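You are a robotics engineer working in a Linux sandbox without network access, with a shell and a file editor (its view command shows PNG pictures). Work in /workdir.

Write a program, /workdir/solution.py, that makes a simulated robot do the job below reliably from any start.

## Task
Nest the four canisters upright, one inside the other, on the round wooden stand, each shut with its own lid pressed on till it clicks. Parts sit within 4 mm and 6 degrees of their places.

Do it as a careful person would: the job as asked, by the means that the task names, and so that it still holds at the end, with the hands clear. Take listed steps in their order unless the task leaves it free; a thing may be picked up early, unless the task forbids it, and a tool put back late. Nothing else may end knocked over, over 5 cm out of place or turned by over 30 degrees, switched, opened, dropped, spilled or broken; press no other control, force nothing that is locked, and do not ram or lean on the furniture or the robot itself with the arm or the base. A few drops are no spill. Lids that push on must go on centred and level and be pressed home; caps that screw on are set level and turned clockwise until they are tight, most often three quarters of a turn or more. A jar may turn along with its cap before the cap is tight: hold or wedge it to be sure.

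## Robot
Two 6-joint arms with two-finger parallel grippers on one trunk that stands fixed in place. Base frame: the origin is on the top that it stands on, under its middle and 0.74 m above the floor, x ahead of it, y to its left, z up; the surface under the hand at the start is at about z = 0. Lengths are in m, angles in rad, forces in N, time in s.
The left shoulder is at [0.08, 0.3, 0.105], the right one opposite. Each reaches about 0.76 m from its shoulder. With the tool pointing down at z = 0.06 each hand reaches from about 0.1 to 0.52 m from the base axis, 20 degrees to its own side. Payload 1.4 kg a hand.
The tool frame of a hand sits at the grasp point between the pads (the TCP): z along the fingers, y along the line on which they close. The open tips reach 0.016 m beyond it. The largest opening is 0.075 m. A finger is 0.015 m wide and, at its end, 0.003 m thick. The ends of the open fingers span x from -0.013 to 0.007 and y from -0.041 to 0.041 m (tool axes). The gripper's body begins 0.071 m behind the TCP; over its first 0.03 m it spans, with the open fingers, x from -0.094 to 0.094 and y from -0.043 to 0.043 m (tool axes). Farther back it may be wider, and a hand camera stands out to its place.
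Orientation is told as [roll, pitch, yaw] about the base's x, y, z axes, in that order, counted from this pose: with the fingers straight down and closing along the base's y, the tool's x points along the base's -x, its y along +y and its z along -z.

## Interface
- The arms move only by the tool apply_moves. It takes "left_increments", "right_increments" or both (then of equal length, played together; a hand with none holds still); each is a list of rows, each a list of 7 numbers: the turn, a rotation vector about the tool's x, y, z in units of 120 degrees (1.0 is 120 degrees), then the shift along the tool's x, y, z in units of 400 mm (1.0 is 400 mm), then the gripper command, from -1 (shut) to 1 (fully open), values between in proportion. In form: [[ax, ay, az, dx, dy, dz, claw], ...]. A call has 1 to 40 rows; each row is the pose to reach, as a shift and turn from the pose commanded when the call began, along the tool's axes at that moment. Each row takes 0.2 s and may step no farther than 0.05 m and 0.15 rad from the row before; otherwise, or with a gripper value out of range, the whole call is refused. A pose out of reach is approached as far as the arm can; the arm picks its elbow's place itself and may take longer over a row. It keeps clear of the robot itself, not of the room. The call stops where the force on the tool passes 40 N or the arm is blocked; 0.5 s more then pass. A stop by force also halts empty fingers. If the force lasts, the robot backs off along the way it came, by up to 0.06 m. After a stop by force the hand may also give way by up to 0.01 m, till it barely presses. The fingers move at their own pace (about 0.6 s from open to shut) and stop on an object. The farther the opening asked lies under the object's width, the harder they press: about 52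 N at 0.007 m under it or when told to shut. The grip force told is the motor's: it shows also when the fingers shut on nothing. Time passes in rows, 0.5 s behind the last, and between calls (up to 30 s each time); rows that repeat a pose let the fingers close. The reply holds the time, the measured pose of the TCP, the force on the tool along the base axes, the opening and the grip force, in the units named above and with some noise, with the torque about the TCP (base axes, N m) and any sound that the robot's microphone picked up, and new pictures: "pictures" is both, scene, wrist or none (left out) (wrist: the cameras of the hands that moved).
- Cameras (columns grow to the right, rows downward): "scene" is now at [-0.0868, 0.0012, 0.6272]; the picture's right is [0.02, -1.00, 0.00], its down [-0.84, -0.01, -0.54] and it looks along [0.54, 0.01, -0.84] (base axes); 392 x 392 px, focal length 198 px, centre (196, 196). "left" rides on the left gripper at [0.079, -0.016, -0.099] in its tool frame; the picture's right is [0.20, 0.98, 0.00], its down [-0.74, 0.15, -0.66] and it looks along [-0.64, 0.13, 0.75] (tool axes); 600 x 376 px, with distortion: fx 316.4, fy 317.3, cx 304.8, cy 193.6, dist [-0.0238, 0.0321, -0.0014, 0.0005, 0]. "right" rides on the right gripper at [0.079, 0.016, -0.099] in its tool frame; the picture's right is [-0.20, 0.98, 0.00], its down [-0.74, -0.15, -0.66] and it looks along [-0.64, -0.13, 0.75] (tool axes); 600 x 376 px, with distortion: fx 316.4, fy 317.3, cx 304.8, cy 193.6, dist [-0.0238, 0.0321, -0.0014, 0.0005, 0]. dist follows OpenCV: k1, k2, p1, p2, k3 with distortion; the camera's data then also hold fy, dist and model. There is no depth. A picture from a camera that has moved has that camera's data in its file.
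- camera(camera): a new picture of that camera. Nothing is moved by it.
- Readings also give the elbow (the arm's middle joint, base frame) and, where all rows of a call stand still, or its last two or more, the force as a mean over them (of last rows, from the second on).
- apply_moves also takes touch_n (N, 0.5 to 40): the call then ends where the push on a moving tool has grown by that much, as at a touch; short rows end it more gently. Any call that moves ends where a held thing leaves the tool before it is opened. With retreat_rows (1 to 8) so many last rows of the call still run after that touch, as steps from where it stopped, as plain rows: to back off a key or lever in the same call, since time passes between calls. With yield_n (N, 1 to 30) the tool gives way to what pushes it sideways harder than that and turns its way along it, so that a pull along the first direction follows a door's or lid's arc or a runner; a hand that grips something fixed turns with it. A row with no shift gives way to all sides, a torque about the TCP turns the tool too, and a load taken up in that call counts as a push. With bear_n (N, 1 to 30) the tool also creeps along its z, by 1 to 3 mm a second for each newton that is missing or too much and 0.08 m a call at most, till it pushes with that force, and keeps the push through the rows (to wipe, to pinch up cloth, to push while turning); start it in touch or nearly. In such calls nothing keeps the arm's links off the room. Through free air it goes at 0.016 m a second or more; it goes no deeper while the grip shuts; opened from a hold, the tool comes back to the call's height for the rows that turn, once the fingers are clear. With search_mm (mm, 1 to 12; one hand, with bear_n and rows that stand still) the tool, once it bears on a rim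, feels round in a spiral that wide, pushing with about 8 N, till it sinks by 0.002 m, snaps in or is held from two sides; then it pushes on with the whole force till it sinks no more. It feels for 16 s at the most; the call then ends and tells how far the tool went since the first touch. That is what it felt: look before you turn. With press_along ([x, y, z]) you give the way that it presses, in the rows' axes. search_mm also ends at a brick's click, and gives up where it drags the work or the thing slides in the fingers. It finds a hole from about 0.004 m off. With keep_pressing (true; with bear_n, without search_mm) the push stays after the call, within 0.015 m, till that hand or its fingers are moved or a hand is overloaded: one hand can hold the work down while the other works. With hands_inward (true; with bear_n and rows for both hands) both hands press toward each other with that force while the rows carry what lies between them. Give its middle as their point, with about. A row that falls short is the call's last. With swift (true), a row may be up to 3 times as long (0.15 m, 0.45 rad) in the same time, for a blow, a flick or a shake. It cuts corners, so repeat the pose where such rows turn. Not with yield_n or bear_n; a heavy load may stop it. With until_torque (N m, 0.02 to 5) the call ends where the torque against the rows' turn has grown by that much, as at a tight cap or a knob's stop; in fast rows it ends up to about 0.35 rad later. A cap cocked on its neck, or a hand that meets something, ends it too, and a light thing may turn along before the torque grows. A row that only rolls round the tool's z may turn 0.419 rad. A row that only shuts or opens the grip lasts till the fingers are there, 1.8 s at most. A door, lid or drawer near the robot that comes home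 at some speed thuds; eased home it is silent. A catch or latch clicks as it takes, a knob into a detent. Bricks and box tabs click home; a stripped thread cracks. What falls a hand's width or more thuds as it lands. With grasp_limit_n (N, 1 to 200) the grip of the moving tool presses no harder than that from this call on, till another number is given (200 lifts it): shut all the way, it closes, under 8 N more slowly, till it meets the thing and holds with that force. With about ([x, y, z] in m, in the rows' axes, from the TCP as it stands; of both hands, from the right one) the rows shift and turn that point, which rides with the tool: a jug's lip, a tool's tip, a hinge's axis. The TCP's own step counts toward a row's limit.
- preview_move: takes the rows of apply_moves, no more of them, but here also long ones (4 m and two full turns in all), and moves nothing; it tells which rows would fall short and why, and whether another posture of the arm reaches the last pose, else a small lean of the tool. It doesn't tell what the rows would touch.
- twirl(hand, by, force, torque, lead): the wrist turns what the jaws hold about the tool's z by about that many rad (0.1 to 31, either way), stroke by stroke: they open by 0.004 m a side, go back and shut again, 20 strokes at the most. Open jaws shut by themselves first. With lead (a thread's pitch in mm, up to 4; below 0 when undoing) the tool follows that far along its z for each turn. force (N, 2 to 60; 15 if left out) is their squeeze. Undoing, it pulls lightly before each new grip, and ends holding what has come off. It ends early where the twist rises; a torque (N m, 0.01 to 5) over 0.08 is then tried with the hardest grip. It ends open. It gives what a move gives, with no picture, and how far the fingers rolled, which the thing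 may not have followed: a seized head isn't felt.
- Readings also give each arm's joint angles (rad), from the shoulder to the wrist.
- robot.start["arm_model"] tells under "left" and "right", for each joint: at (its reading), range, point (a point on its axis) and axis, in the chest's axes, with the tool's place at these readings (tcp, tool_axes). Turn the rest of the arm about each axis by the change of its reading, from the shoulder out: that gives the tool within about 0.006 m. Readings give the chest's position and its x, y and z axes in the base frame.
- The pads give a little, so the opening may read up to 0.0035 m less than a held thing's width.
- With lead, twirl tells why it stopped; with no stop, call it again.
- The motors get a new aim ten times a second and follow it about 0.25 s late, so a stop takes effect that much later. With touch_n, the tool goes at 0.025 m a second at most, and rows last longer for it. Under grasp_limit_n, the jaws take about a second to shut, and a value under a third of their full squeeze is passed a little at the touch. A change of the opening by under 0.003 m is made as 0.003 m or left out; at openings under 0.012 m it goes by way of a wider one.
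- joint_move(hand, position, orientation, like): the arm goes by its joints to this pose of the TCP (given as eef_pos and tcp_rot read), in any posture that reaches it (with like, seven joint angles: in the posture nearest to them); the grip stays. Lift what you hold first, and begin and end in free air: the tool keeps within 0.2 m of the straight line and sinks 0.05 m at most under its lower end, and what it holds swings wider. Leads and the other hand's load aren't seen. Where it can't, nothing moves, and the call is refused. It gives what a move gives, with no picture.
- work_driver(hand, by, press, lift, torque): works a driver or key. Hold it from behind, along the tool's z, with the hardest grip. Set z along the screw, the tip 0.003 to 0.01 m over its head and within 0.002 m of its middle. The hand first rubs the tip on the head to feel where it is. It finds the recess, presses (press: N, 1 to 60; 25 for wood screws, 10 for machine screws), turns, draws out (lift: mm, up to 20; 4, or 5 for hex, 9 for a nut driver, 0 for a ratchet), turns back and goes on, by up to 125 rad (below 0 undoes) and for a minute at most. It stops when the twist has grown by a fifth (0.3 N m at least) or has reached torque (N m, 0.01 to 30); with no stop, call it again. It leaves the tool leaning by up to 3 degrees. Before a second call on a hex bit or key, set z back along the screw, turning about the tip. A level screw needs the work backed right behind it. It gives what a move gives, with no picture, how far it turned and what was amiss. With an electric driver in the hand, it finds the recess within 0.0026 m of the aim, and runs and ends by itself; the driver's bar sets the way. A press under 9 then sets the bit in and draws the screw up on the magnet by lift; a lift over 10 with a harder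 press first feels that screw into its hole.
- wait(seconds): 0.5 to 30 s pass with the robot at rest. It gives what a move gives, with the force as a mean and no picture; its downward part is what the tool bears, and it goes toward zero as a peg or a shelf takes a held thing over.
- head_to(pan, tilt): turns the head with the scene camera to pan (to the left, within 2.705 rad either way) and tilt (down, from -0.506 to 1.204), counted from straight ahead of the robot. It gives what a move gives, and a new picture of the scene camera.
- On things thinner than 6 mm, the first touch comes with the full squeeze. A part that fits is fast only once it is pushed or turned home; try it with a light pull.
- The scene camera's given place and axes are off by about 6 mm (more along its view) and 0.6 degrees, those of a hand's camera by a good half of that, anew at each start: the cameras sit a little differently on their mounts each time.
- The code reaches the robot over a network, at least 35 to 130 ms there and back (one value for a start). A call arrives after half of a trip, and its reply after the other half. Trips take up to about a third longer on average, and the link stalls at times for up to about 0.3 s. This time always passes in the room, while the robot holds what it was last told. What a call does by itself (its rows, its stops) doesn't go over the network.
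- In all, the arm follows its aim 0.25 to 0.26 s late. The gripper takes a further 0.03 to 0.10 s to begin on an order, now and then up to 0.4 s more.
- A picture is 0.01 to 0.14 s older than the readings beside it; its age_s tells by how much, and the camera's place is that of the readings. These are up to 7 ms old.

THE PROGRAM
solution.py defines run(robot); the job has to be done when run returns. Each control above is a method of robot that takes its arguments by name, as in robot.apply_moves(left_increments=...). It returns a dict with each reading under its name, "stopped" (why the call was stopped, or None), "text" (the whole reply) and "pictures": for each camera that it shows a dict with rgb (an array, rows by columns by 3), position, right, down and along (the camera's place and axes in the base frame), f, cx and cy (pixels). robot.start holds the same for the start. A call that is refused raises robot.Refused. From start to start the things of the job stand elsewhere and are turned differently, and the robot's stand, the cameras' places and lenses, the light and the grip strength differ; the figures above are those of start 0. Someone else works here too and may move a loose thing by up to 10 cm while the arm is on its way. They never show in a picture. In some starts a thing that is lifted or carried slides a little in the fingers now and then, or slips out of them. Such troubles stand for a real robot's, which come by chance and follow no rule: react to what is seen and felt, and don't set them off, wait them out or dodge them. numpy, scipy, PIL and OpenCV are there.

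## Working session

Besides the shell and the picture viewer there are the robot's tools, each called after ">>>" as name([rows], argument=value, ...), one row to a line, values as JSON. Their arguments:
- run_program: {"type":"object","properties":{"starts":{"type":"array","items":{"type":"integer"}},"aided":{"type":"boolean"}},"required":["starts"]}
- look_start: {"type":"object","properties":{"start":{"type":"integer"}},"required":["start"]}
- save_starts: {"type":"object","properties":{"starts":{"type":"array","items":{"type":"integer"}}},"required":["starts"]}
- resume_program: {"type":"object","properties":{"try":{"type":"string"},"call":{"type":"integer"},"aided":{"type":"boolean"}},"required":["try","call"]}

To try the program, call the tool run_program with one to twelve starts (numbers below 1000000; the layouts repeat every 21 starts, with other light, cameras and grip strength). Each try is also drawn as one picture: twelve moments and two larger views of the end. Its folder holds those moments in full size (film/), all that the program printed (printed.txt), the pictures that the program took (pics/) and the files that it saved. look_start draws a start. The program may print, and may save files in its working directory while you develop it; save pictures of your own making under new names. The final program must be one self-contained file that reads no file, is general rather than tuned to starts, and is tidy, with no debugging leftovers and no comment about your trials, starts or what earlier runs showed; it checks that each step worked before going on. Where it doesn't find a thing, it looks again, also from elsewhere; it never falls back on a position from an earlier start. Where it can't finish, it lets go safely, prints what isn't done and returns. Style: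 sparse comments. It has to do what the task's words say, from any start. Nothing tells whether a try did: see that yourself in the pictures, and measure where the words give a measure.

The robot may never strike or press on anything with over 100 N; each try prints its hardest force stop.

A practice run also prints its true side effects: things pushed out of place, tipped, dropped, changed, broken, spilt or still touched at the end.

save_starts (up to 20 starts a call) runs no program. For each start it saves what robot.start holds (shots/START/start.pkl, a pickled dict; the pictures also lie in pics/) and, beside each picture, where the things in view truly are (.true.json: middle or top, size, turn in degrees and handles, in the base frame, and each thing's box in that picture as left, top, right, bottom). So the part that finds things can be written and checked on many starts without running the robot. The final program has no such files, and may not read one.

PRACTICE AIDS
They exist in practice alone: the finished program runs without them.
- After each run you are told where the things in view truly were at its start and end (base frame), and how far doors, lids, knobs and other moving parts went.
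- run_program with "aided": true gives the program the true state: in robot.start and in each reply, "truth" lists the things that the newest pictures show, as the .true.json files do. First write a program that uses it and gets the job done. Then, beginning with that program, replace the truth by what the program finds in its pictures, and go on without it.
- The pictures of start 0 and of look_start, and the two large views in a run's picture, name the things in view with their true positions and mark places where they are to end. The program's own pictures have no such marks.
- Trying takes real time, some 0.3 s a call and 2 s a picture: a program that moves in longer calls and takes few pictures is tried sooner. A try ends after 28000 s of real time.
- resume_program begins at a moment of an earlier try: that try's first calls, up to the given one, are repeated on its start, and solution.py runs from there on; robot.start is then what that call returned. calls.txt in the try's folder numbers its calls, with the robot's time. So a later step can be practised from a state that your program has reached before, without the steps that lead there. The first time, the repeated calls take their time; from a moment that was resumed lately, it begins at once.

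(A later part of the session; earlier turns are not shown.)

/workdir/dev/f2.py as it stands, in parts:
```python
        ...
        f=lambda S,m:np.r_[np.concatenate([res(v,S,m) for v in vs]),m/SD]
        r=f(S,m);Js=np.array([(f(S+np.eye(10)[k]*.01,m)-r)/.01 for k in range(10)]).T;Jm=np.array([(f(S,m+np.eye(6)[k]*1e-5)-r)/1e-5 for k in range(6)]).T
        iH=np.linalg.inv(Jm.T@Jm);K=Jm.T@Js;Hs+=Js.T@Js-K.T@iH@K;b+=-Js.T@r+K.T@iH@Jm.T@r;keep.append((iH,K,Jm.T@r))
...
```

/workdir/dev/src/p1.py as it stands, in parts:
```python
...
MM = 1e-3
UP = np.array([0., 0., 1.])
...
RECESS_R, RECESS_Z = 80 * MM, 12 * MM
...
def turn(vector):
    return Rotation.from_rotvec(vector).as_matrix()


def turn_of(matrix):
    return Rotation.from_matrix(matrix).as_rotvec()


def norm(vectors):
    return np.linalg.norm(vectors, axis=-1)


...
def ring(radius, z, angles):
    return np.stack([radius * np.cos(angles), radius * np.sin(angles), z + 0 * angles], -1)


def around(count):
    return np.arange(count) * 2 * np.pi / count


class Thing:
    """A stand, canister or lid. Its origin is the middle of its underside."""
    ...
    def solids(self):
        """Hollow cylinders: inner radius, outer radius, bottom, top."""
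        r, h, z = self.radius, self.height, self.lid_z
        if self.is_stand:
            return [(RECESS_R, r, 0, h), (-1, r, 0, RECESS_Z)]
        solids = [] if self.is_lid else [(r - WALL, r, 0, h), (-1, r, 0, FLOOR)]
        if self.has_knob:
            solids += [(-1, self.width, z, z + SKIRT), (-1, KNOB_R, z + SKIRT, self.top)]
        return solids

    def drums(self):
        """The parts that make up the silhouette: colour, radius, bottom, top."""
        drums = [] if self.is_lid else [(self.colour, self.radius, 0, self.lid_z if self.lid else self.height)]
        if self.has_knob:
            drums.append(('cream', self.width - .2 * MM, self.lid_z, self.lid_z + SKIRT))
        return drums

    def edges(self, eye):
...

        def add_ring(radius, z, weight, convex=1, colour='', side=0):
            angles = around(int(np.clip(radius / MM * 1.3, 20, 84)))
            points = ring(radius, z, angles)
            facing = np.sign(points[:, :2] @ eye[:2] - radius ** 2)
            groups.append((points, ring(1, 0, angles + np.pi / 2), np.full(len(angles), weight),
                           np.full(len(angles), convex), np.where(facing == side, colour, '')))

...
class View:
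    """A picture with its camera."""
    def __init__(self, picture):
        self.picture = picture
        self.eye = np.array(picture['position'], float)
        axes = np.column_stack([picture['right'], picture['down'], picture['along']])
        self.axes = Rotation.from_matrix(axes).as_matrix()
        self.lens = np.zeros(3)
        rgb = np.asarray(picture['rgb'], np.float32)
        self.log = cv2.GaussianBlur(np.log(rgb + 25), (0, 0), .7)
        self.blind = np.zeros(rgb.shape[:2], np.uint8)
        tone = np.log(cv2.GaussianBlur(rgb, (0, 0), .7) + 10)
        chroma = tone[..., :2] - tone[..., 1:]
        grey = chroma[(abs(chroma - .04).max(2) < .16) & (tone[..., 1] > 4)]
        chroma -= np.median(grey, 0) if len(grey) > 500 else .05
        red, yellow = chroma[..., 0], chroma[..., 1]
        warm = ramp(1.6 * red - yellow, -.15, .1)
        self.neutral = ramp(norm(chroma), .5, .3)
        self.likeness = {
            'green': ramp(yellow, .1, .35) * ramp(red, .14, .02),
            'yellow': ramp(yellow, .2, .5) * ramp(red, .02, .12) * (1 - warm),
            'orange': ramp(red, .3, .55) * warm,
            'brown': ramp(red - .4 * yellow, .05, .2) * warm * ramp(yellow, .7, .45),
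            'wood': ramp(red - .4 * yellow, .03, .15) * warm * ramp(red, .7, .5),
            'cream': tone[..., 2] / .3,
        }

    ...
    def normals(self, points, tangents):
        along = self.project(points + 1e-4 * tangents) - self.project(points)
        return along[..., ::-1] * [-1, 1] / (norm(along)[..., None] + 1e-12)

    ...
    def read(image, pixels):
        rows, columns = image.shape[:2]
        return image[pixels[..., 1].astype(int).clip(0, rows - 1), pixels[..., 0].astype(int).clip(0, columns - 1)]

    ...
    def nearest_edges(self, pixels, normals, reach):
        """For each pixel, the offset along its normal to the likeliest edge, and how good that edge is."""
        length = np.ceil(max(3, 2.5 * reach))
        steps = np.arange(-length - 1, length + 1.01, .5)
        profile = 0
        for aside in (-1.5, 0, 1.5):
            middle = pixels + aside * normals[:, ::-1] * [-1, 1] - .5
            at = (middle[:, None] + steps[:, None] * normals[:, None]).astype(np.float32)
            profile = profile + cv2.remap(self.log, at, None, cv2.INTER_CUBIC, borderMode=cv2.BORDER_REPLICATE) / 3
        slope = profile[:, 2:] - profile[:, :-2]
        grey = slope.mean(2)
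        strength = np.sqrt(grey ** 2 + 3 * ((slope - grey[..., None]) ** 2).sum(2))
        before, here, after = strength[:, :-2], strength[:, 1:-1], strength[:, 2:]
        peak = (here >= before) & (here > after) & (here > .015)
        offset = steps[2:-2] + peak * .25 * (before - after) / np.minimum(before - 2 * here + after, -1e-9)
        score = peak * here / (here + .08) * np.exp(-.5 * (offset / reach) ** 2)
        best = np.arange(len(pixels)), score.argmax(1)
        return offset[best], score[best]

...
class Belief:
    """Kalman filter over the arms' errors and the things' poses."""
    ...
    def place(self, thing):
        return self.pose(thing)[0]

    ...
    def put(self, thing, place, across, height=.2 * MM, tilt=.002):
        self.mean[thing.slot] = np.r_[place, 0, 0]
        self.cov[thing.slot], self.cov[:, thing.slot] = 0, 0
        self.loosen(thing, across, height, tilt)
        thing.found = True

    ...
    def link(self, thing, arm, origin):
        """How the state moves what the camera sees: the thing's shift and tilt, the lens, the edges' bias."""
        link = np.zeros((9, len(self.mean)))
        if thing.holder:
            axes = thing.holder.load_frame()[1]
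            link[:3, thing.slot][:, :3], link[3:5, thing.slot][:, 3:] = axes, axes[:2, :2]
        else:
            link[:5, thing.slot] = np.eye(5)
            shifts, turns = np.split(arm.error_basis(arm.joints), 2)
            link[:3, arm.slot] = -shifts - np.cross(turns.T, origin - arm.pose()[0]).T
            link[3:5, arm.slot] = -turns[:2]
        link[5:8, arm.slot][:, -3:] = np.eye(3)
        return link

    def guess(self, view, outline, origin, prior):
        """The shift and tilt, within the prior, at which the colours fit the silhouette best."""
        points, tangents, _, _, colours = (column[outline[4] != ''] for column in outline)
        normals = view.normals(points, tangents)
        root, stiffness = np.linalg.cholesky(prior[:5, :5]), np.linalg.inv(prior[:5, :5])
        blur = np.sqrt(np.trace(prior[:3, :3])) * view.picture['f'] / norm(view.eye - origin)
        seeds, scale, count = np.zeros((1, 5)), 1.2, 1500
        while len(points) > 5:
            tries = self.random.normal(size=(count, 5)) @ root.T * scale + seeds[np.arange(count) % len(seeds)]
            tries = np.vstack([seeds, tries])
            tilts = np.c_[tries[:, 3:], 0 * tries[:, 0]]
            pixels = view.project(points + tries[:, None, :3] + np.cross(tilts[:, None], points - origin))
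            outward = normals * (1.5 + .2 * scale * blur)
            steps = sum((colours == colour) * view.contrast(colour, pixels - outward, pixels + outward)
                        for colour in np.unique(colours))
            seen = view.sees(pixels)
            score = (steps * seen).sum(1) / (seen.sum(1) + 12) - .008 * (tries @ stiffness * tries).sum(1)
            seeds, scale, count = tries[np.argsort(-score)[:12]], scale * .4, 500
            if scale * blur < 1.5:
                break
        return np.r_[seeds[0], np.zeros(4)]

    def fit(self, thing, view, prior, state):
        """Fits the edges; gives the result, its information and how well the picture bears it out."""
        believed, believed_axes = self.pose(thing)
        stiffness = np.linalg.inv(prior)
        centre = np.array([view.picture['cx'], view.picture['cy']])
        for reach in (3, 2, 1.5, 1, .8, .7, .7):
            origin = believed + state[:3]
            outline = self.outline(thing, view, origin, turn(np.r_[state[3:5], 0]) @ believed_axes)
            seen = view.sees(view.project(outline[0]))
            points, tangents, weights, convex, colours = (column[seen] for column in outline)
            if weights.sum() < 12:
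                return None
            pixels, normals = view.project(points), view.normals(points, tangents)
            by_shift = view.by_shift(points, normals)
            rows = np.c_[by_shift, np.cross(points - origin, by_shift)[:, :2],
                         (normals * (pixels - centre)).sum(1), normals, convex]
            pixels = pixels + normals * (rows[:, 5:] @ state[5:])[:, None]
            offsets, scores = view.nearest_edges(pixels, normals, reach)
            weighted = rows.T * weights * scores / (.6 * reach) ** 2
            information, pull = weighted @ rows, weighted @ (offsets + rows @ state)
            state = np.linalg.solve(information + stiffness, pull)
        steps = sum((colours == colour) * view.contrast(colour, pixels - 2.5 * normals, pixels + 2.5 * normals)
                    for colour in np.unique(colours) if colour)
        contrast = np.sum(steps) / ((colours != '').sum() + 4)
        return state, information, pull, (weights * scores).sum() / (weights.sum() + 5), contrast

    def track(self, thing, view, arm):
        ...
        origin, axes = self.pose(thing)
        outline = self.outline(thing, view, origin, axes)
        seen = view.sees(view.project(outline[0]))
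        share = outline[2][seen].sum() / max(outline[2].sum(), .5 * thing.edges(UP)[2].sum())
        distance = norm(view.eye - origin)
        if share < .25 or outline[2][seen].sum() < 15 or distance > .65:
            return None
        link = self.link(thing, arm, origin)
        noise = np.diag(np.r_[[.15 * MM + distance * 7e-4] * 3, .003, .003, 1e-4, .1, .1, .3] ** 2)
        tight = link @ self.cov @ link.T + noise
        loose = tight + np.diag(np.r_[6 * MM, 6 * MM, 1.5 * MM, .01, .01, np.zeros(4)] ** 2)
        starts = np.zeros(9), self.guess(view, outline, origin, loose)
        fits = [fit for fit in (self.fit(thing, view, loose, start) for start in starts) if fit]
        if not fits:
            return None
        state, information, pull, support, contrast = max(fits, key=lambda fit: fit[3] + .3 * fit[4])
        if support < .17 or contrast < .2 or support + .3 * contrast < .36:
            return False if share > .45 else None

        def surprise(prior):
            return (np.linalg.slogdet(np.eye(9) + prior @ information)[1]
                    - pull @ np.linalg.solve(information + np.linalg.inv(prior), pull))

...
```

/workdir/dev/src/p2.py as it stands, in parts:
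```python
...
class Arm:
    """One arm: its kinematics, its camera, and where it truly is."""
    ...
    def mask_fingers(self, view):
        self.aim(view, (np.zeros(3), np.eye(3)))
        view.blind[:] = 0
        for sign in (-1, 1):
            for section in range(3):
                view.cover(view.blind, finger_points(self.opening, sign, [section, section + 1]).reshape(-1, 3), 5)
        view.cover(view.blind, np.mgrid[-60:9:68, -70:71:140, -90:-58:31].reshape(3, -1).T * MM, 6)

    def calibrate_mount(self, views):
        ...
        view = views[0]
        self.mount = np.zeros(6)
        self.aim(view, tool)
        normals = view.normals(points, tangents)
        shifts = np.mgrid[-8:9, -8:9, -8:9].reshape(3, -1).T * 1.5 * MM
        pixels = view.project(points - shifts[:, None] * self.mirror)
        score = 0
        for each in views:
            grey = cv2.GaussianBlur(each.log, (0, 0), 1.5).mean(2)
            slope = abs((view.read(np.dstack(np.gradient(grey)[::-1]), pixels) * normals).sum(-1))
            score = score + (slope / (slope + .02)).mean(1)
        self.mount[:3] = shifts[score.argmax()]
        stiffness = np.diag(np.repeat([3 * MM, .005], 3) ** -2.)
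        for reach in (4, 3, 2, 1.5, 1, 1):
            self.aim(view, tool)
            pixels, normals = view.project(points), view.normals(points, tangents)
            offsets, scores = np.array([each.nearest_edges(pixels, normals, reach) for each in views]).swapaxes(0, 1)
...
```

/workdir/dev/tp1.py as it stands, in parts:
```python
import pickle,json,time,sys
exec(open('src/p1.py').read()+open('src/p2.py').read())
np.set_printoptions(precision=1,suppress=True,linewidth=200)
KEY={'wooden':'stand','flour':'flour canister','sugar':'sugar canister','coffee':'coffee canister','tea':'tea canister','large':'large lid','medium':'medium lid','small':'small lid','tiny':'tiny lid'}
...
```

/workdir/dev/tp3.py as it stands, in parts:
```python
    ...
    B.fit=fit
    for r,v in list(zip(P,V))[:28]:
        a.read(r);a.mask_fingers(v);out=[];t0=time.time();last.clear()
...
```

View /workdir/dev/m0.png

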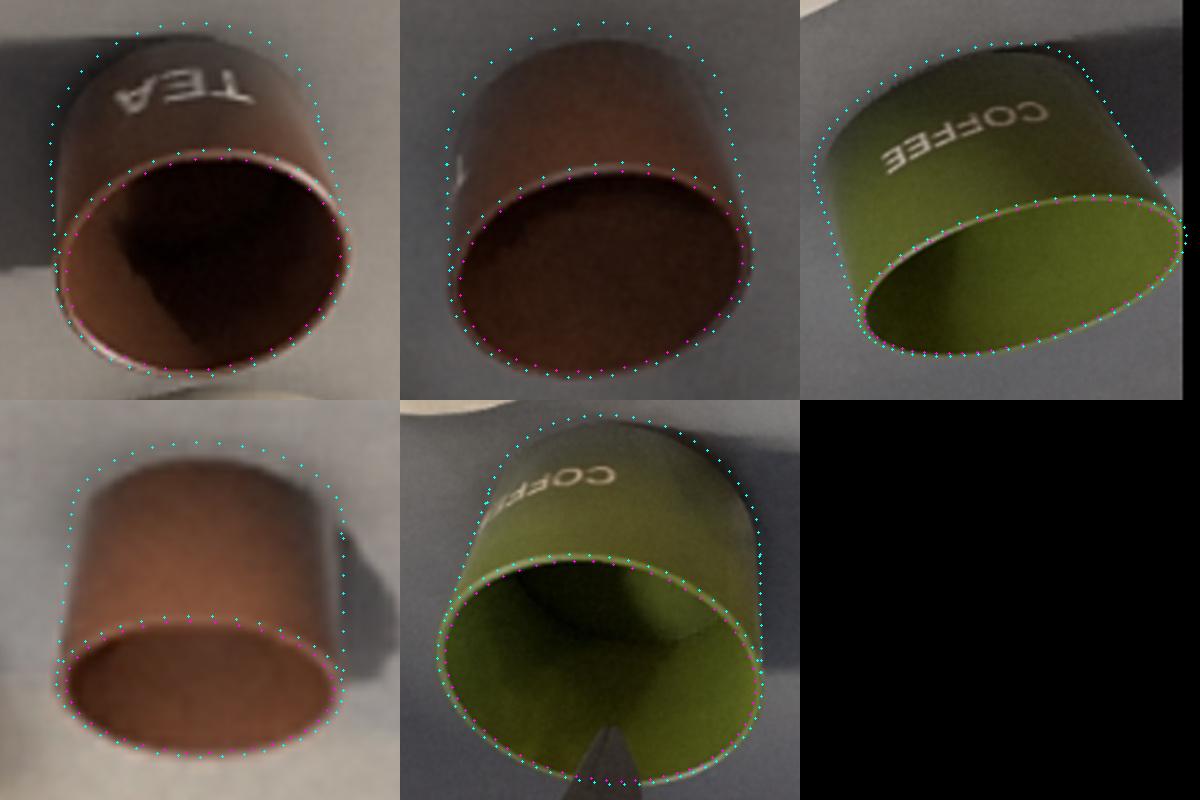

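```bash
cd /workdir/dev && cat > tp4.py <<'EOF'
from tp1 import *
C=pickle.load(open('cal.pkl','rb'))
e0=Thing.edges
def variant(mode):
    def edges(self,eye):
        p,t,w,c,col=e0(self,eye)
        w=w.copy()
        side=abs(t[:,2])>.5;foot=(p[:,2]<1e-6)
        if not self.is_lid and not self.is_stand:
            if 's' in mode: w[side]=0
            if 'f' in mode: w[foot]=0
        else:
            if 'S' in mode: w[side]=0
            if 'F' in mode: w[foot]=0
        return p,t,w,c,col
    Thing.edges=edges
for mode in ('sf','sfSF'):
  variant(mode);print(mode)
  res={}
  for s in C:
    h,truth,vs=C[s]
    B=Belief();a=Arm(h,B)
    for t in truth: B.put(B.things[KEY[t['name'].split()[0]]],np.array([*t['centre'][:2],0]),.001)
    for v in vs:
        V=View(v['c']);a.read(v['r']);a.mask_fingers(V);V.eye=v['p'];V.axes=v['R']
        for t in B.present:
            if not t.found: continue
            pr=np.diag(np.r_[.005,.005,.005,.003,.003,1e-4,.1,.1,.3]**2)
            o=B.fit(t,V,pr,np.zeros(9))
            if o and o[3]>.4:
                d=B.place(t)+UP*t.top-V.eye;D=norm(d);d/=D
                res.setdefault((t.name,s),[]).append([D*1e3,o[0][:3]@d*1e3,norm(np.cross(o[0][:3],d))*1e3,o[0][8]*10,*(o[0][:3]*1e3)])
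  for n,x in sorted(res.items()):
        x=np.array(x);print(n,len(x),x.mean(0),x.std(0))
EOF
timeout 550 python3 tp4.py
```

```text
sf
('coffee canister', 0) 6 [477.3   6.2   1.1  -4.1   1.5   6.   -1.3] [44.7  7.   0.3  1.7  1.9  6.3  2.5]
('coffee canister', 3) 25 [372.6   3.7   0.8  -2.5   2.5  -2.   -1.5] [33.   3.3  0.3  2.4  2.7  1.9  1.2]
('coffee canister', 17) 23 [350.8   3.9   0.7  -2.9   2.9  -1.9  -1.8] [42.   3.3  0.4  3.3  2.4  1.8  1.6]
('flour canister', 0) 11 [162.6   0.1   0.3  -0.7   0.2   0.1  -0. ] [27.8  0.4  0.2  1.6  0.3  0.3  0.4]
('flour canister', 3) 23 [358.6   1.9   0.9  -5.1   1.8   1.   -0.2] [48.6  2.2  0.4  2.7  1.8  1.1  0.9]
('flour canister', 17) 19 [414.4   2.7   1.   -5.1   2.    1.7  -0.6] [35.1  2.6  0.8  1.4  1.8  2.   1.1]
('large lid', 0) 22 [527.8  -0.2   0.6   0.8  -0.   -0.2   0.1] [36.1  1.5  0.5  0.5  1.   1.1  0.8]
('large lid', 3) 22 [301.6  -1.6   0.6  -0.2  -0.6   1.    1.1] [26.6  2.2  0.5  0.9  1.   1.5  1.5]
('large lid', 17) 22 [300.8   0.8   0.6  -0.7   0.6  -0.4  -0.6] [36.2  2.1  0.4  0.8  0.9  1.2  1.5]
('medium lid', 0) 32 [407.6  -0.4   0.3  -0.3  -0.3  -0.1   0.2] [39.   0.7  0.1  0.6  0.6  0.3  0.4]
('medium lid', 3) 12 [293.3   0.2   0.4  -0.1   0.1   0.1  -0.1] [36.5  1.4  0.3  0.5  0.9  0.7  1. ]
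('medium lid', 17) 4 [254.6   0.9   1.3   0.4   0.1   0.7  -1. ] [22.5  1.6  1.2  0.6  1.1  0.8  1.8]
('small lid', 0) 25 [487.3  -0.7   0.4  -0.5  -0.6   0.2   0.3] [38.9  0.9  0.2  0.5  0.8  0.5  0.4]
('small lid', 3) 7 [355.8   1.2   0.4  -0.7  -0.    0.9  -0.7] [66.5  0.8  0.2  0.4  0.3  0.5  0.7]
('small lid', 17) 8 [336.1   3.    1.1  -1.9   0.8   2.   -2.4] [50.5  1.1  0.6  0.6  0.5  0.8  0.7]
('stand', 0) 28 [399.2  -1.    0.8  -3.2  -0.6  -0.8   0.3] [35.2  2.3  0.4  3.8  1.7  1.1  1.5]
('stand', 3) 26 [293.8   0.5   0.7  -6.9   0.6   0.3  -0.2] [29.9  1.3  0.5  2.   1.   0.4  0.9]
('stand', 17) 32 [293.4   0.4   0.9  -5.9   0.5   0.4  -0.2] [32.8  1.8  0.6  2.4  1.2  0.6  1.5]
('sugar canister', 0) 8 [304.8   0.9   0.5  -1.8   0.5   0.7  -0.4] [42.4  1.4  0.3  3.3  0.7  1.1  0.7]
('sugar canister', 3) 24 [445.4   3.2   0.9  -1.4   3.   -0.2  -0.7] [42.5  4.1  0.5  3.6  3.9  1.   1.5]
('sugar canister', 17) 24 [408.3   3.3   0.8  -3.1   3.2  -0.3  -0.9] [42.6  3.6  0.3  4.1  3.4  0.8  1.3]
('tea canister', 0) 24 [372.7   7.3   0.7  -4.7   5.5  -2.7  -3.7] [35.6  4.   0.3  1.8  3.2  1.8  2.2]
('tea canister', 3) 10 [392.6   9.6   1.   -6.5   4.3   7.2  -4.6] [56.8  5.3  0.3  1.   2.7  3.9  2.8]
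('tea canister', 17) 9 [461.1  14.2   1.2  -3.8   7.8  10.3  -5.5] [44.2  9.1  0.5  2.   5.5  6.6  3.8]
('tiny lid', 0) 5 [623.9   1.8   0.8  -0.1   1.2   1.2  -0.4] [44.1  1.3  0.4  0.8  1.4  0.6  0.6]
('tiny lid', 3) 7 [531.8   0.6   0.8  -0.    0.1  -0.8   0.2] [41.4  1.   0.3  0.4  0.8  0.6  0.5]
('tiny lid', 17) 9 [437.   -1.9   0.5  -1.   -0.8   1.2   1.1] [57.4  1.1  0.4  0.6  0.7  0.9  0.5]
sfSF
('coffee canister', 0) 6 [477.3   6.2   1.1  -4.1   1.5   6.   -1.3] [44.7  7.   0.3  1.7  1.9  6.3  2.5]
('coffee canister', 3) 25 [372.6   3.7   0.8  -2.5   2.5  -2.   -1.5] [33.   3.3  0.3  2.4  2.7  1.9  1.2]
('coffee canister', 17) 23 [350.8   3.9   0.7  -2.9   2.9  -1.9  -1.8] [42.   3.3  0.4  3.3  2.4  1.8  1.6]
('flour canister', 0) 11 [162.6   0.1   0.3  -0.7   0.2   0.1  -0. ] [27.8  0.4  0.2  1.6  0.3  0.3  0.4]
('flour canister', 3) 23 [358.6   1.9   0.9  -5.1   1.8   1.   -0.2] [48.6  2.2  0.4  2.7  1.8  1.1  0.9]
('flour canister', 17) 19 [414.4   2.7   1.   -5.1   2.    1.7  -0.6] [35.1  2.6  0.8  1.4  1.8  2.   1.1]
('large lid', 0) 21 [526.7  -0.5   0.6   0.8  -0.2  -0.4   0.2] [36.6  1.6  0.4  0.5  1.1  1.1  0.8]
('large lid', 3) 22 [301.6  -0.8   0.4  -0.3  -0.2   0.5   0.6] [26.6  1.5  0.3  0.8  0.7  1.   1. ]
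('large lid', 17) 22 [300.8   0.9   0.6  -0.7   0.6  -0.4  -0.6] [36.2  2.   0.4  0.8  0.9  1.2  1.5]
('medium lid', 0) 32 [407.6  -0.4   0.4  -0.1  -0.3  -0.1   0.2] [39.   0.9  0.2  0.6  0.8  0.3  0.5]
('medium lid', 3) 12 [293.3   0.3   0.4  -0.1   0.2   0.2  -0.2] [36.5  1.4  0.3  0.5  0.9  0.7  1. ]
('medium lid', 17) 4 [254.6   0.9   1.3   0.4   0.1   0.7  -1. ] [22.5  1.6  1.1  0.6  1.1  0.7  1.8]
('small lid', 0) 23 [486.5  -0.4   0.4  -0.3  -0.3   0.1   0.2] [39.6  0.9  0.2  0.5  0.7  0.5  0.4]
('small lid', 3) 6 [353.6   1.2   0.5  -0.8  -0.    0.9  -0.8] [71.6  1.   0.2  0.3  0.4  0.8  0.8]
('small lid', 17) 8 [336.1   3.1   1.1  -1.8   0.8   2.1  -2.5] [50.5  1.   0.6  0.5  0.6  0.8  0.5]
('stand', 0) 28 [399.2  -1.1   0.8  -3.1  -0.7  -0.9   0.4] [35.2  2.3  0.4  3.9  1.6  1.1  1.5]
('stand', 3) 29 [298.1   0.5   0.8  -6.5   0.6   0.3  -0.3] [31.4  1.5  0.5  2.1  1.2  0.4  1.1]
('stand', 17) 32 [293.4   0.3   0.9  -5.8   0.4   0.4  -0.2] [32.8  1.8  0.6  2.4  1.2  0.6  1.5]
('sugar canister', 0) 8 [304.8   0.9   0.5  -1.8   0.5   0.7  -0.4] [42.4  1.4  0.3  3.3  0.7  1.1  0.7]
('sugar canister', 3) 24 [445.4   3.2   0.9  -1.4   3.   -0.2  -0.7] [42.5  4.1  0.5  3.6  3.9  1.   1.5]
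('sugar canister', 17) 24 [408.3   3.3   0.8  -3.1   3.2  -0.3  -0.9] [42.6  3.6  0.3  4.1  3.4  0.8  1.3]
('tea canister', 0) 24 [372.7   7.3   0.7  -4.7   5.5  -2.7  -3.7] [35.6  4.   0.3  1.8  3.2  1.8  2.2]
('tea canister', 3) 10 [392.6   9.6   1.   -6.5   4.3   7.2  -4.6] [56.8  5.3  0.3  1.   2.7  3.9  2.8]
('tea canister', 17) 9 [461.1  14.2   1.2  -3.8   7.8  10.3  -5.5] [44.2  9.1  0.5  2.   5.5  6.6  3.8]
('tiny lid', 0) 5 [623.9   1.5   0.9   0.    1.1   1.   -0.4] [44.1  1.7  0.4  1.   1.6  0.9  0.8]
('tiny lid', 3) 7 [531.8   0.3   0.8  -0.   -0.1  -0.6   0.3] [41.4  1.1  0.4  0.6  0.9  0.6  0.6]
('tiny lid', 17) 9 [437.   -0.8   0.5  -0.8  -0.4   0.4   0.5] [57.4  0.7  0.4  0.5  0.6  0.6  0.3]
```

```bash
cd /workdir/dev && cat > tp4.py <<'EOF'
from tp1 import *
C=pickle.load(open('cal.pkl','rb'))
e0=Thing.edges
def variant(mode):
    def edges(self,eye):
        p,t,w,c,col=e0(self,eye)
        w=w.copy()
        side=abs(t[:,2])>.5;foot=(p[:,2]<1e-6)
        if not self.is_lid and not self.is_stand:
            w[side]=0;w[foot]=0
        return p,t,w,c,col
    Thing.edges=edges
def ne(self, pixels, normals, reach):
        length = np.ceil(max(3, 2.5 * reach))
        steps = np.arange(-length - 1, length + 1.01, .5)
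        profile = 0
        if not hasattr(self,'lin'): self.lin=cv2.GaussianBlur((np.asarray(self.picture['rgb'],np.float32)+25)**GAM,(0,0),BL)
        for aside in (-1.5, 0, 1.5):
            middle = pixels + aside * normals[:, ::-1] * [-1, 1] - .5
            at = (middle[:, None] + steps[:, None] * normals[:, None]).astype(np.float32)
            profile = profile + cv2.remap(self.lin, at, None, cv2.INTER_CUBIC, borderMode=cv2.BORDER_REPLICATE) / 3
        slope = (profile[:, 2:] - profile[:, :-2])/profile.mean(1,keepdims=True)/GAM
        grey = slope.mean(2)
        strength = np.sqrt(grey ** 2 + 3 * ((slope - grey[..., None]) ** 2).sum(2))
        before, here, after = strength[:, :-2], strength[:, 1:-1], strength[:, 2:]
        peak = (here >= before) & (here > after) & (here > .015)
        offset = steps[2:-2] + peak * .25 * (before - after) / np.minimum(before - 2 * here + after, -1e-9)
        score = peak * here / (here + .08) * np.exp(-.5 * (offset / reach) ** 2)
        best = np.arange(len(pixels)), score.argmax(1)
        return offset[best], score[best]
View.nearest_edges=ne
variant('')
for GAM,BL in ((1,.7),(2,.7),(1,.4)):
  res={};print(GAM,BL)
  for s in C:
    h,truth,vs=C[s]
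    B=Belief();a=Arm(h,B)
    for t in truth: B.put(B.things[KEY[t['name'].split()[0]]],np.array([*t['centre'][:2],0]),.001)
    for v in vs:
        V=View(v['c']);a.read(v['r']);a.mask_fingers(V);V.eye=v['p'];V.axes=v['R']
        for t in B.present:
            if not t.found: continue
            pr=np.diag(np.r_[.005,.005,.005,.003,.003,1e-4,.1,.1,.3]**2)
            o=B.fit(t,V,pr,np.zeros(9))
            if o and o[3]>.4:
                d=B.place(t)+UP*t.top-V.eye;D=norm(d);d/=D
                res.setdefault(t.name,{}).setdefault(s,[]).append([o[0][:3]@d/D*t.radius/D*3160,norm(np.cross(o[0][:3],d))/D*3160,o[0][8]*10])
  for n,x in sorted(res.items()):
        print('%16s'%n,*[(np.mean(y,0).round(1).tolist(),np.std(y,0)[0].round(1).item()) for y in x.values()])
EOF
timeout 550 python3 tp4.py
```

```text
1 0.7
 coffee canister ([2.2, 9.5, -3.8], 2.2) ([0.6, 6.1, -2.3], 1.8) ([1.1, 6.0, -1.4], 2.9)
  flour canister ([-0.7, 9.0, -0.3], 8.2) ([0.7, 9.2, -4.6], 4.4) ([3.5, 7.2, -5.1], 3.7)
       large lid ([0.0, 3.4, 0.4], 1.6) ([1.9, 3.4, -0.6], 2.1) ([2.2, 3.8, -0.6], 3.9)
      medium lid ([0.1, 2.6, -0.4], 1.1) ([1.7, 4.1, -0.1], 3.8) ([2.8, 14.2, 0.3], 3.4)
       small lid ([-0.0, 2.7, -0.8], 0.6) ([2.3, 3.7, -0.7], 1.7) ([5.3, 9.8, -2.1], 2.7)
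           stand ([-2.2, 6.2, -3.7], 4.0) ([1.3, 8.2, -7.2], 4.5) ([1.0, 9.9, -6.5], 7.0)
  sugar canister ([0.2, 7.5, -0.3], 1.5) ([4.2, 5.5, -2.3], 3.6) ([1.3, 6.8, -1.9], 3.8)
    tea canister ([0.7, 6.1, -3.7], 2.2) ([3.6, 9.1, -6.4], 2.8) ([4.5, 8.2, -3.9], 2.7)
        tiny lid ([0.4, 4.2, -0.7], 0.4) ([0.4, 5.1, -0.6], 0.6) ([-0.6, 3.7, -1.4], 0.5)
2 0.7
 coffee canister ([-0.1, 9.5, -2.9], 1.0) ([-2.0, 6.7, -2.4], 2.5) ([-2.1, 6.2, 0.1], 2.3)
  flour canister ([1.2, 15.2, -0.4], 12.7) ([-2.5, 10.5, -4.7], 4.3) ([1.6, 6.8, -3.7], 2.9)
       large lid ([0.2, 3.5, 0.1], 1.7) ([3.2, 3.5, -0.7], 2.0) ([2.4, 3.0, -0.7], 3.4)
      medium lid ([0.5, 2.6, -0.5], 1.2) ([2.8, 3.8, -0.2], 3.2) ([3.7, 12.9, 0.2], 2.1)
       small lid ([0.3, 2.7, -1.1], 0.7) ([2.8, 3.7, -0.8], 1.9) ([5.8, 9.8, -2.2], 2.7)
           stand ([-2.7, 5.9, -4.0], 3.6) ([0.7, 8.5, -7.4], 4.3) ([0.5, 9.8, -6.8], 6.7)
  sugar canister ([-1.7, 7.7, 0.1], 1.6) ([4.2, 5.7, -2.8], 3.8) ([0.8, 9.6, -1.7], 3.9)
    tea canister ([-1.8, 5.5, -2.9], 1.6) ([1.2, 9.2, -5.6], 2.7) ([2.9, 8.1, -3.8], 1.8)
        tiny lid ([0.4, 4.4, -1.2], 0.4) ([0.6, 5.3, -1.1], 0.7) ([-0.2, 3.6, -1.8], 0.5)
1 0.4
 coffee canister ([0.6, 7.7, -3.1], 0.6) ([0.3, 5.3, -2.2], 1.8) ([-0.2, 5.2, -0.9], 2.5)
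  flour canister ([1.5, 6.8, -0.3], 4.7) ([1.2, 9.5, -4.2], 4.4) ([2.8, 7.1, -3.4], 3.8)
       large lid ([0.2, 3.4, 0.4], 1.5) ([2.9, 3.9, -0.6], 2.6) ([1.6, 3.2, -0.5], 3.6)
      medium lid ([0.0, 2.6, -0.4], 1.1) ([1.7, 4.1, -0.1], 3.9) ([2.4, 13.5, 0.3], 2.9)
       small lid ([-0.2, 2.7, -1.1], 0.7) ([2.4, 3.8, -0.8], 1.9) ([5.4, 10.0, -2.1], 2.7)
           stand ([-2.3, 6.3, -3.8], 4.1) ([1.0, 8.2, -7.0], 4.6) ([1.0, 9.9, -6.6], 7.1)
  sugar canister ([-1.1, 5.1, -0.2], 1.9) ([1.6, 4.7, -1.3], 3.6) ([0.9, 6.9, -1.6], 3.0)
    tea canister ([-0.7, 3.9, -1.2], 1.4) ([2.5, 6.4, -3.7], 3.6) ([3.5, 7.5, -3.9], 2.6)
        tiny lid ([0.4, 4.2, -0.8], 0.3) ([0.4, 5.2, -0.7], 0.4) ([-0.7, 3.9, -1.6], 0.4)
```

```bash
cd /workdir/dev && python3 - <<'EOF'
s=open('src/p1.py').read()
s=s.replace("""        self.log = cv2.GaussianBlur(np.log(rgb + 25), (0, 0), .7)
""","""        self.light = cv2.GaussianBlur(rgb + 25, (0, 0), .45)
""")
s=s.replace("""            profile = profile + cv2.remap(self.log, at, None, cv2.INTER_CUBIC, borderMode=cv2.BORDER_REPLICATE) / 3
        slope = profile[:, 2:] - profile[:, :-2]
""","""            profile = profile + cv2.remap(self.light, at, None, cv2.INTER_CUBIC, borderMode=cv2.BORDER_REPLICATE)
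        slope = (profile[:, 2:] - profile[:, :-2]) / profile.mean(1, keepdims=True)
""")
old=s[s.index("        def add_ring(radius, z, weight, convex=1"):s.index("        if self.is_stand:\n            add_ring(RECESS_R")]
new='''        def add_ring(radius, z, weight, convex=1, near='', far=''):
            angles = around(int(np.clip(radius / MM * 1.3, 20, 84)))
            points = ring(radius, z, angles)
            groups.append((points, ring(1, 0, angles + np.pi / 2), 0 * angles + weight, 0 * angles + convex,
                           np.where(points[:, :2] @ eye[:2] > radius ** 2, near, far)))

        for colour, radius, low, high in self.drums():
            if colour == 'cream':
                add_ring(radius, high, 1., near=colour, far=colour)
                add_ring(radius, low, .15)
            else:
                add_ring(radius, low, .15 * self.is_stand, near=colour)
                if not self.lid:
                    add_ring(radius - .5 * MM * self.is_stand, high, 1., far=colour)
            distance = norm(eye[:2])
            if distance > 1.05 * radius and colour != 'cream':
                z = np.linspace(low, high, int((high - low) / (6 * MM)) + 3)[1:-1]
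                for sign in (-1, 1):
                    angle = np.arctan2(eye[1], eye[0]) + sign * np.arccos(radius / distance)
                    groups.append((ring(radius, z, angle + 0 * z), np.outer(0 * z + sign, UP), 0 * z, 0 * z + 1,
                                   np.full(len(z), colour)))
'''
s=s.replace(old,new)
s=s.replace("np.zeros((9, len","np.zeros((10, len").replace("np.r_[seeds[0], np.zeros(4)]","np.r_[seeds[0], np.zeros(5)]")
s=s.replace("normals, convex]\n","normals, convex, 1 + 0 * convex]\n")
s=s.replace("[.15 * MM + distance * 7e-4] * 3, .003, .003, 1e-4, .1, .1, .3] ** 2)","[.1 * MM + distance * 1.3e-3] * 3, .004, .004, 1e-4, .1, .1, .3, .3] ** 2)")
s=s.replace(".01, .01, np.zeros(4)]",".01, .01, np.zeros(5)]").replace("starts = np.zeros(9)","starts = np.zeros(10)").replace("np.eye(9)","np.eye(10)")
open('src/p1.py','w').write(s)
s=open('src/p2.py').read()
s=s.replace("cv2.GaussianBlur(each.log, (0, 0), 1.5)","cv2.GaussianBlur(np.log(each.light), (0, 0), 1.6)")
open('src/p2.py','w').write(s)
EOF
sed -i 's/list(zip(P,V))\[:28\]/list(zip(P,V))[:int(sys.argv[1])]/' tp3.py; timeout 500 python3 tp3.py 28 2>&1 | cut -c1-220 | awk 'NR%3==0 || /resid|mount|^\[/'
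```

```text
mount [ 3.6 -3.1 -1.7 -4.9  0.3 -1.8]
tea+ 0.77/0.63 d7.6 sma+ 0.65/0.91 d10.3 0.1s
tea+ 0.76/0.73 d4.3 med+ 0.62/0.91 d0.8 sma+ 0.61/0.86 d1.0 0.1s
tea+ 0.77/0.72 d5.1 med+ 0.69/0.95 d1.9 sma+ 0.65/0.90 d1.5 0.1s
sta+ 0.58/0.60 d2.5 tea+ 0.62/0.54 d1.8 med+ 0.70/0.95 d1.2 sma+ 0.67/0.90 d2.2 0.2s
sta+ 0.60/0.50 d0.4 tea+ 0.62/0.59 d2.5 lar+ 0.71/0.94 d8.7 med+ 0.71/0.95 d2.2 sma+ 0.64/0.90 d2.9 tin+ 0.58/0.76 d7.1 0.3s
sta+ 0.62/0.30 d1.0 flo+ 0.72/0.93 d1.1 med+ 0.71/0.94 d1.7 0.2s
sta+ 0.58/0.54 d0.8 flo+ 0.68/0.91 d0.5 sug+ 0.72/0.55 d0.5 cof+ 0.81/0.86 d4.6 lar+ 0.70/0.94 d1.3 med+ 0.67/0.94 d1.5 0.3s
sta+ 0.55/0.55 d1.3 sug+ 0.69/0.55 d1.6 lar+ 0.71/0.93 d2.2 tin+ 0.65/0.82 d2.6 0.2s
sta+ 0.60/0.66 d1.7 tea+ 0.70/0.41 d0.5 med+ 0.70/0.93 d0.9 sma+ 0.44/0.70 d0.7 0.2s
resid mm [0.3 0.1 0.5 3.9 3.8 0.4 0.9 1.3 1.8] shift [-2.9  3. ]
[  7.6  -0.8  -1.8  -4.9 -18.1   9.1   2.9   9.7  31.3  -6.9   7.7   0.5   2.1  -0.5  -6.8   0.3  -0.6   0.4   0.2   1.8  -1.6   1.4  -1.7  -4.   -4.4  -1.4   0.1  -0.4   1.6   0.7   0.1] [-0.6  0.9  0.5]
mount [ 2.6 -1.6  0.6 -5.7 -1.3 -3.5]
sta+ 0.46/0.60 d26.5 flo+ 0.51/0.37 d37.7 tea+ 0.75/0.79 d23.8 med+ 0.63/0.89 d6.2 sma+ 0.58/0.82 d9.8 0.3s
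flo+ 0.75/0.58 d5.4 tea+ 0.74/0.77 d4.2 med+ 0.69/0.88 d1.1 sma+ 0.59/0.81 d0.4 0.2s
flo+ 0.65/0.53 d2.4 tea+ 0.66/0.39 d0.7 0.1s
sta+ 0.57/0.88 d0.9 flo+ 0.66/0.53 d3.8 sug+ 0.74/0.60 d0.5 cof+ 0.68/0.57 d1.3 0.2s
sta+ 0.56/0.60 d2.5 flo+ 0.72/0.62 d3.2 lar+ 0.71/0.95 d8.3 med? 0.52/0.88 d7.7 tin+ 0.61/0.85 d2.6 0.3s
sta+ 0.61/0.88 d0.3 sug+ 0.78/0.74 d2.6 cof+ 0.77/0.81 d4.8 lar+ 0.68/0.88 d1.5 tin+ 0.63/0.89 d0.8 0.3s
sug+ 0.74/0.66 d4.0 cof+ 0.70/0.64 d1.6 lar+ 0.68/0.88 d0.9 0.2s
cof+ 0.74/0.71 d1.5 lar+ 0.69/0.94 d0.7 tin+ 0.66/0.90 d1.8 0.2s
sta+ 0.59/0.83 d0.9 sug+ 0.77/0.30 d3.8 med+ 0.56/0.81 d2.3 sma+ 0.60/0.84 d1.7 0.3s
sta+ 0.64/0.85 d0.7 sug+ 0.77/0.55 d4.1 cof+ 0.79/0.79 d3.1 lar+ 0.71/0.93 d1.3 tin+ 0.59/0.79 d1.8 0.3s
resid mm [1.  3.4 3.9 2.3 4.8 1.8 1.6 3.2 4. ] shift [2.4 0.8]
[ -5.6   0.7  -1.5   1.1  -8.8  -5.   -8.8  -4.9 -22.4   6.1  39.6   6.1  -2.2   1.7  -3.7  -3.3  -2.    1.7  -0.5   2.8   4.6   0.6   1.7   8.3  -1.4   0.1   0.2   1.    0.3   2.3  -3.4] [-0.4  0.7 -0.4]
mount [ 0.1  3.9  1.5 -1.5  1.4 -2.9]
cof+ 0.35/0.58 d18.0 lar? 0.62/0.82 d7.2 tin+ 0.58/0.89 d18.7 0.2s
sta+ 0.62/0.90 d2.3 sug? 0.74/0.57 d7.3 cof+ 0.70/0.69 d2.5 lar+ 0.70/0.92 d3.2 tin+ 0.60/0.90 d7.3 0.3s
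sta+ 0.54/0.60 d3.5 cof+ 0.74/0.53 d3.9 lar+ 0.71/0.95 d2.4 tin+ 0.54/0.82 d8.7 0.2s
sta+ 0.61/0.89 d3.6 sug+ 0.79/0.73 d3.5 cof+ 0.74/0.72 d3.7 lar+ 0.68/0.89 d2.9 0.2s
sta+ 0.55/0.87 d1.1 flo+ 0.67/0.43 d1.7 sug+ 0.75/0.52 d3.4 tea+ 0.61/0.53 d4.4 0.3s
sta+ 0.53/0.72 d1.2 flo+ 0.65/0.67 d2.9 sug? 0.72/0.66 d7.0 tea+ 0.75/0.74 d3.2 sma+ 0.57/0.83 d0.3 0.3s
sta+ 0.52/0.49 d1.7 med+ 0.71/0.93 d0.8 sma+ 0.60/0.86 d0.6 0.2s
flo+ 0.77/0.80 d2.3 tea+ 0.74/0.86 d2.3 sma+ 0.62/0.90 d0.5 0.2s
sta+ 0.59/0.75 d2.8 sug? 0.79/0.67 d6.3 cof+ 0.76/0.68 d4.7 lar+ 0.72/0.93 d2.4 tin+ 0.56/0.85 d3.6 0.3s
resid mm [3.4 5.  4.2 2.9 6.6 2.9 2.3 2.6 5.3] shift [-4.   4.3]
[  8.6  -1.5  -4.3 -10.2 -18.2  17.6 -15.  -30.3  65.8  -9.9  21.7   4.8 -10.3   8.3  -1.2   1.7  -1.    3.7   2.8   5.5  -0.1  -9.4  -1.8 -10.3  -5.4   0.2  -0.8   2.1   0.4   1.2   3.7] [ 0.4 -1.  -1.1]
```

```bash
cd /workdir/dev && cat >> tp3.py <<'EOF'
    k=z/(abs((E[ok]-e0)@[1,1j])**2).sum();print('resid scale %.4f'%abs(k),abs((E[ok]-e0)@[1,1j]*k-(G[ok]-g0)@[1,1j])*1e3,[n[:3] for n in T])
    print('resid sd',np.sqrt(np.diag(B.cov)[a.slot][:-3])*1e3)
    import t5
    vs=pickle.load(open('cal.pkl','rb'))[s][2]
    e=[]
    for v in vs:
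        a.read(v['r']);V=View(v['c']);a.aim(V)
        # table points seen along the camera's middle ray, old against new, after the map's rigid shift
        q=V.eye.copy();w=((q[:2]-e0)@[1,1j]*rot);q[:2]=g0+[w.real,w.imag]
        e.append(np.r_[q-v['p'],turn_of(turn(np.angle(rot)*UP)@V.axes@v['R'].T)]*1e3)
    print('resid cam',np.mean(e,0),np.std(e,0))
EOF
timeout 500 python3 tp3.py 50 2>&1 | cut -c1-260 | awk '/resid|mount|^\[/'
```

```text
mount [ 3.6 -3.1 -1.7 -4.9  0.3 -1.8]
resid mm [0.7 0.3 0.3 4.3 3.5 0.5 1.2 0.9 1.7] shift [-2.7  3.2]
[  7.8  -0.9  -2.4  -3.9 -18.2   9.1   2.9   7.3  33.1  -8.1   8.6   0.2   1.5  -0.9  -7.    0.3  -1.1   0.5   0.4   1.7  -2.1   1.8  -1.5  -5.1  -4.6  -1.4   0.7  -0.5   1.4   0.4  -1.4] [-0.5  1.2  0.5]
resid scale 0.9957 [0.8 0.9 1.  2.9 2.1 1.4 0.7 1.  1.4] ['sta', 'flo', 'sug', 'cof', 'tea', 'lar', 'med', 'sma', 'tin']
resid sd [ 4.6  3.4  1.8  0.8  1.2  9.5  7.3 11.9  8.6  2.7  7.4  1.4  6.9  3.   4.3  8.   1.6  1.1  1.8  2.2  3.   3.1  1.3  2.6  2.1  0.5  0.5  0.9  1.3  2.3  7.4]
resid cam [ 2.41  0.15 -0.28 -1.45  4.61  3.37] [0.4  0.35 0.46 2.53 1.57 1.31]
mount [ 2.56 -1.61  0.65 -5.73 -1.27 -3.54]
resid mm [1.24 3.51 5.32 2.79 4.9  1.88 1.8  3.47 4.14] shift [2.6  0.72]
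[ -5.55   0.75  -1.53   0.94  -8.99  -4.86  -9.73  -5.53 -22.11   5.86  38.98   6.55  -2.51   1.74  -4.86  -2.97  -2.09   1.79  -0.26   1.98   4.93   1.11   1.66   8.46  -1.49   0.14   0.44   1.02  -0.15   1.9   -4.01] [-0.42  0.93 -0.09]
resid scale 0.9900 [1.22 1.34 2.75 0.66 1.6  1.63 1.49 2.99 1.47] ['sta', 'flo', 'sug', 'cof', 'tea', 'lar', 'med', 'sma', 'tin']
resid sd [ 4.28  3.38  1.8   0.65  1.19 10.01  7.32 11.98  9.    2.79  7.4   1.53  6.87  3.1   4.41  7.9   1.42  1.06  1.79  2.19  3.02  3.04  1.42  2.73  1.99  0.42  0.47  0.88  1.38  2.22  7.38]
resid cam [-0.96  0.56  0.44  0.02 -6.39  1.71] [0.75 0.92 0.29 5.19 2.05 2.55]
mount [ 0.13  3.93  1.51 -1.5   1.42 -2.86]
resid mm [2.1  4.93 4.48 3.02 6.53 2.94 2.24 2.51 5.13] shift [-4.1   4.45]
[  9.04  -1.47  -4.65 -10.18 -18.07  16.37 -15.   -28.51  68.91 -10.61  21.6    5.94  -9.43   8.94  -4.28   1.76  -0.69   3.68   1.83   4.92  -0.54  -8.16  -0.91 -11.45  -7.15   0.68  -0.91   2.24   2.39   1.18   4.1 ] [ 0.29 -1.87 -0.88]
resid scale 0.9874 [1.9  1.33 1.7  0.38 1.56 2.14 1.1  2.55 0.36] ['sta', 'flo', 'sug', 'cof', 'tea', 'lar', 'med', 'sma', 'tin']
resid sd [ 4.32  3.32  1.84  0.73  1.27  9.06  7.56 12.33  9.16  3.22  7.42  1.72  6.93  3.17  4.59  7.96  1.93  1.07  1.87  2.25  3.08  3.16  1.51  2.98  2.27  0.46  0.49  0.9   1.94  2.51  7.39]
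resid cam [ -2.67  -0.98   1.15   0.61 -10.07   0.07] [ 0.99  3.03  0.48 12.6   4.71  4.17]
```

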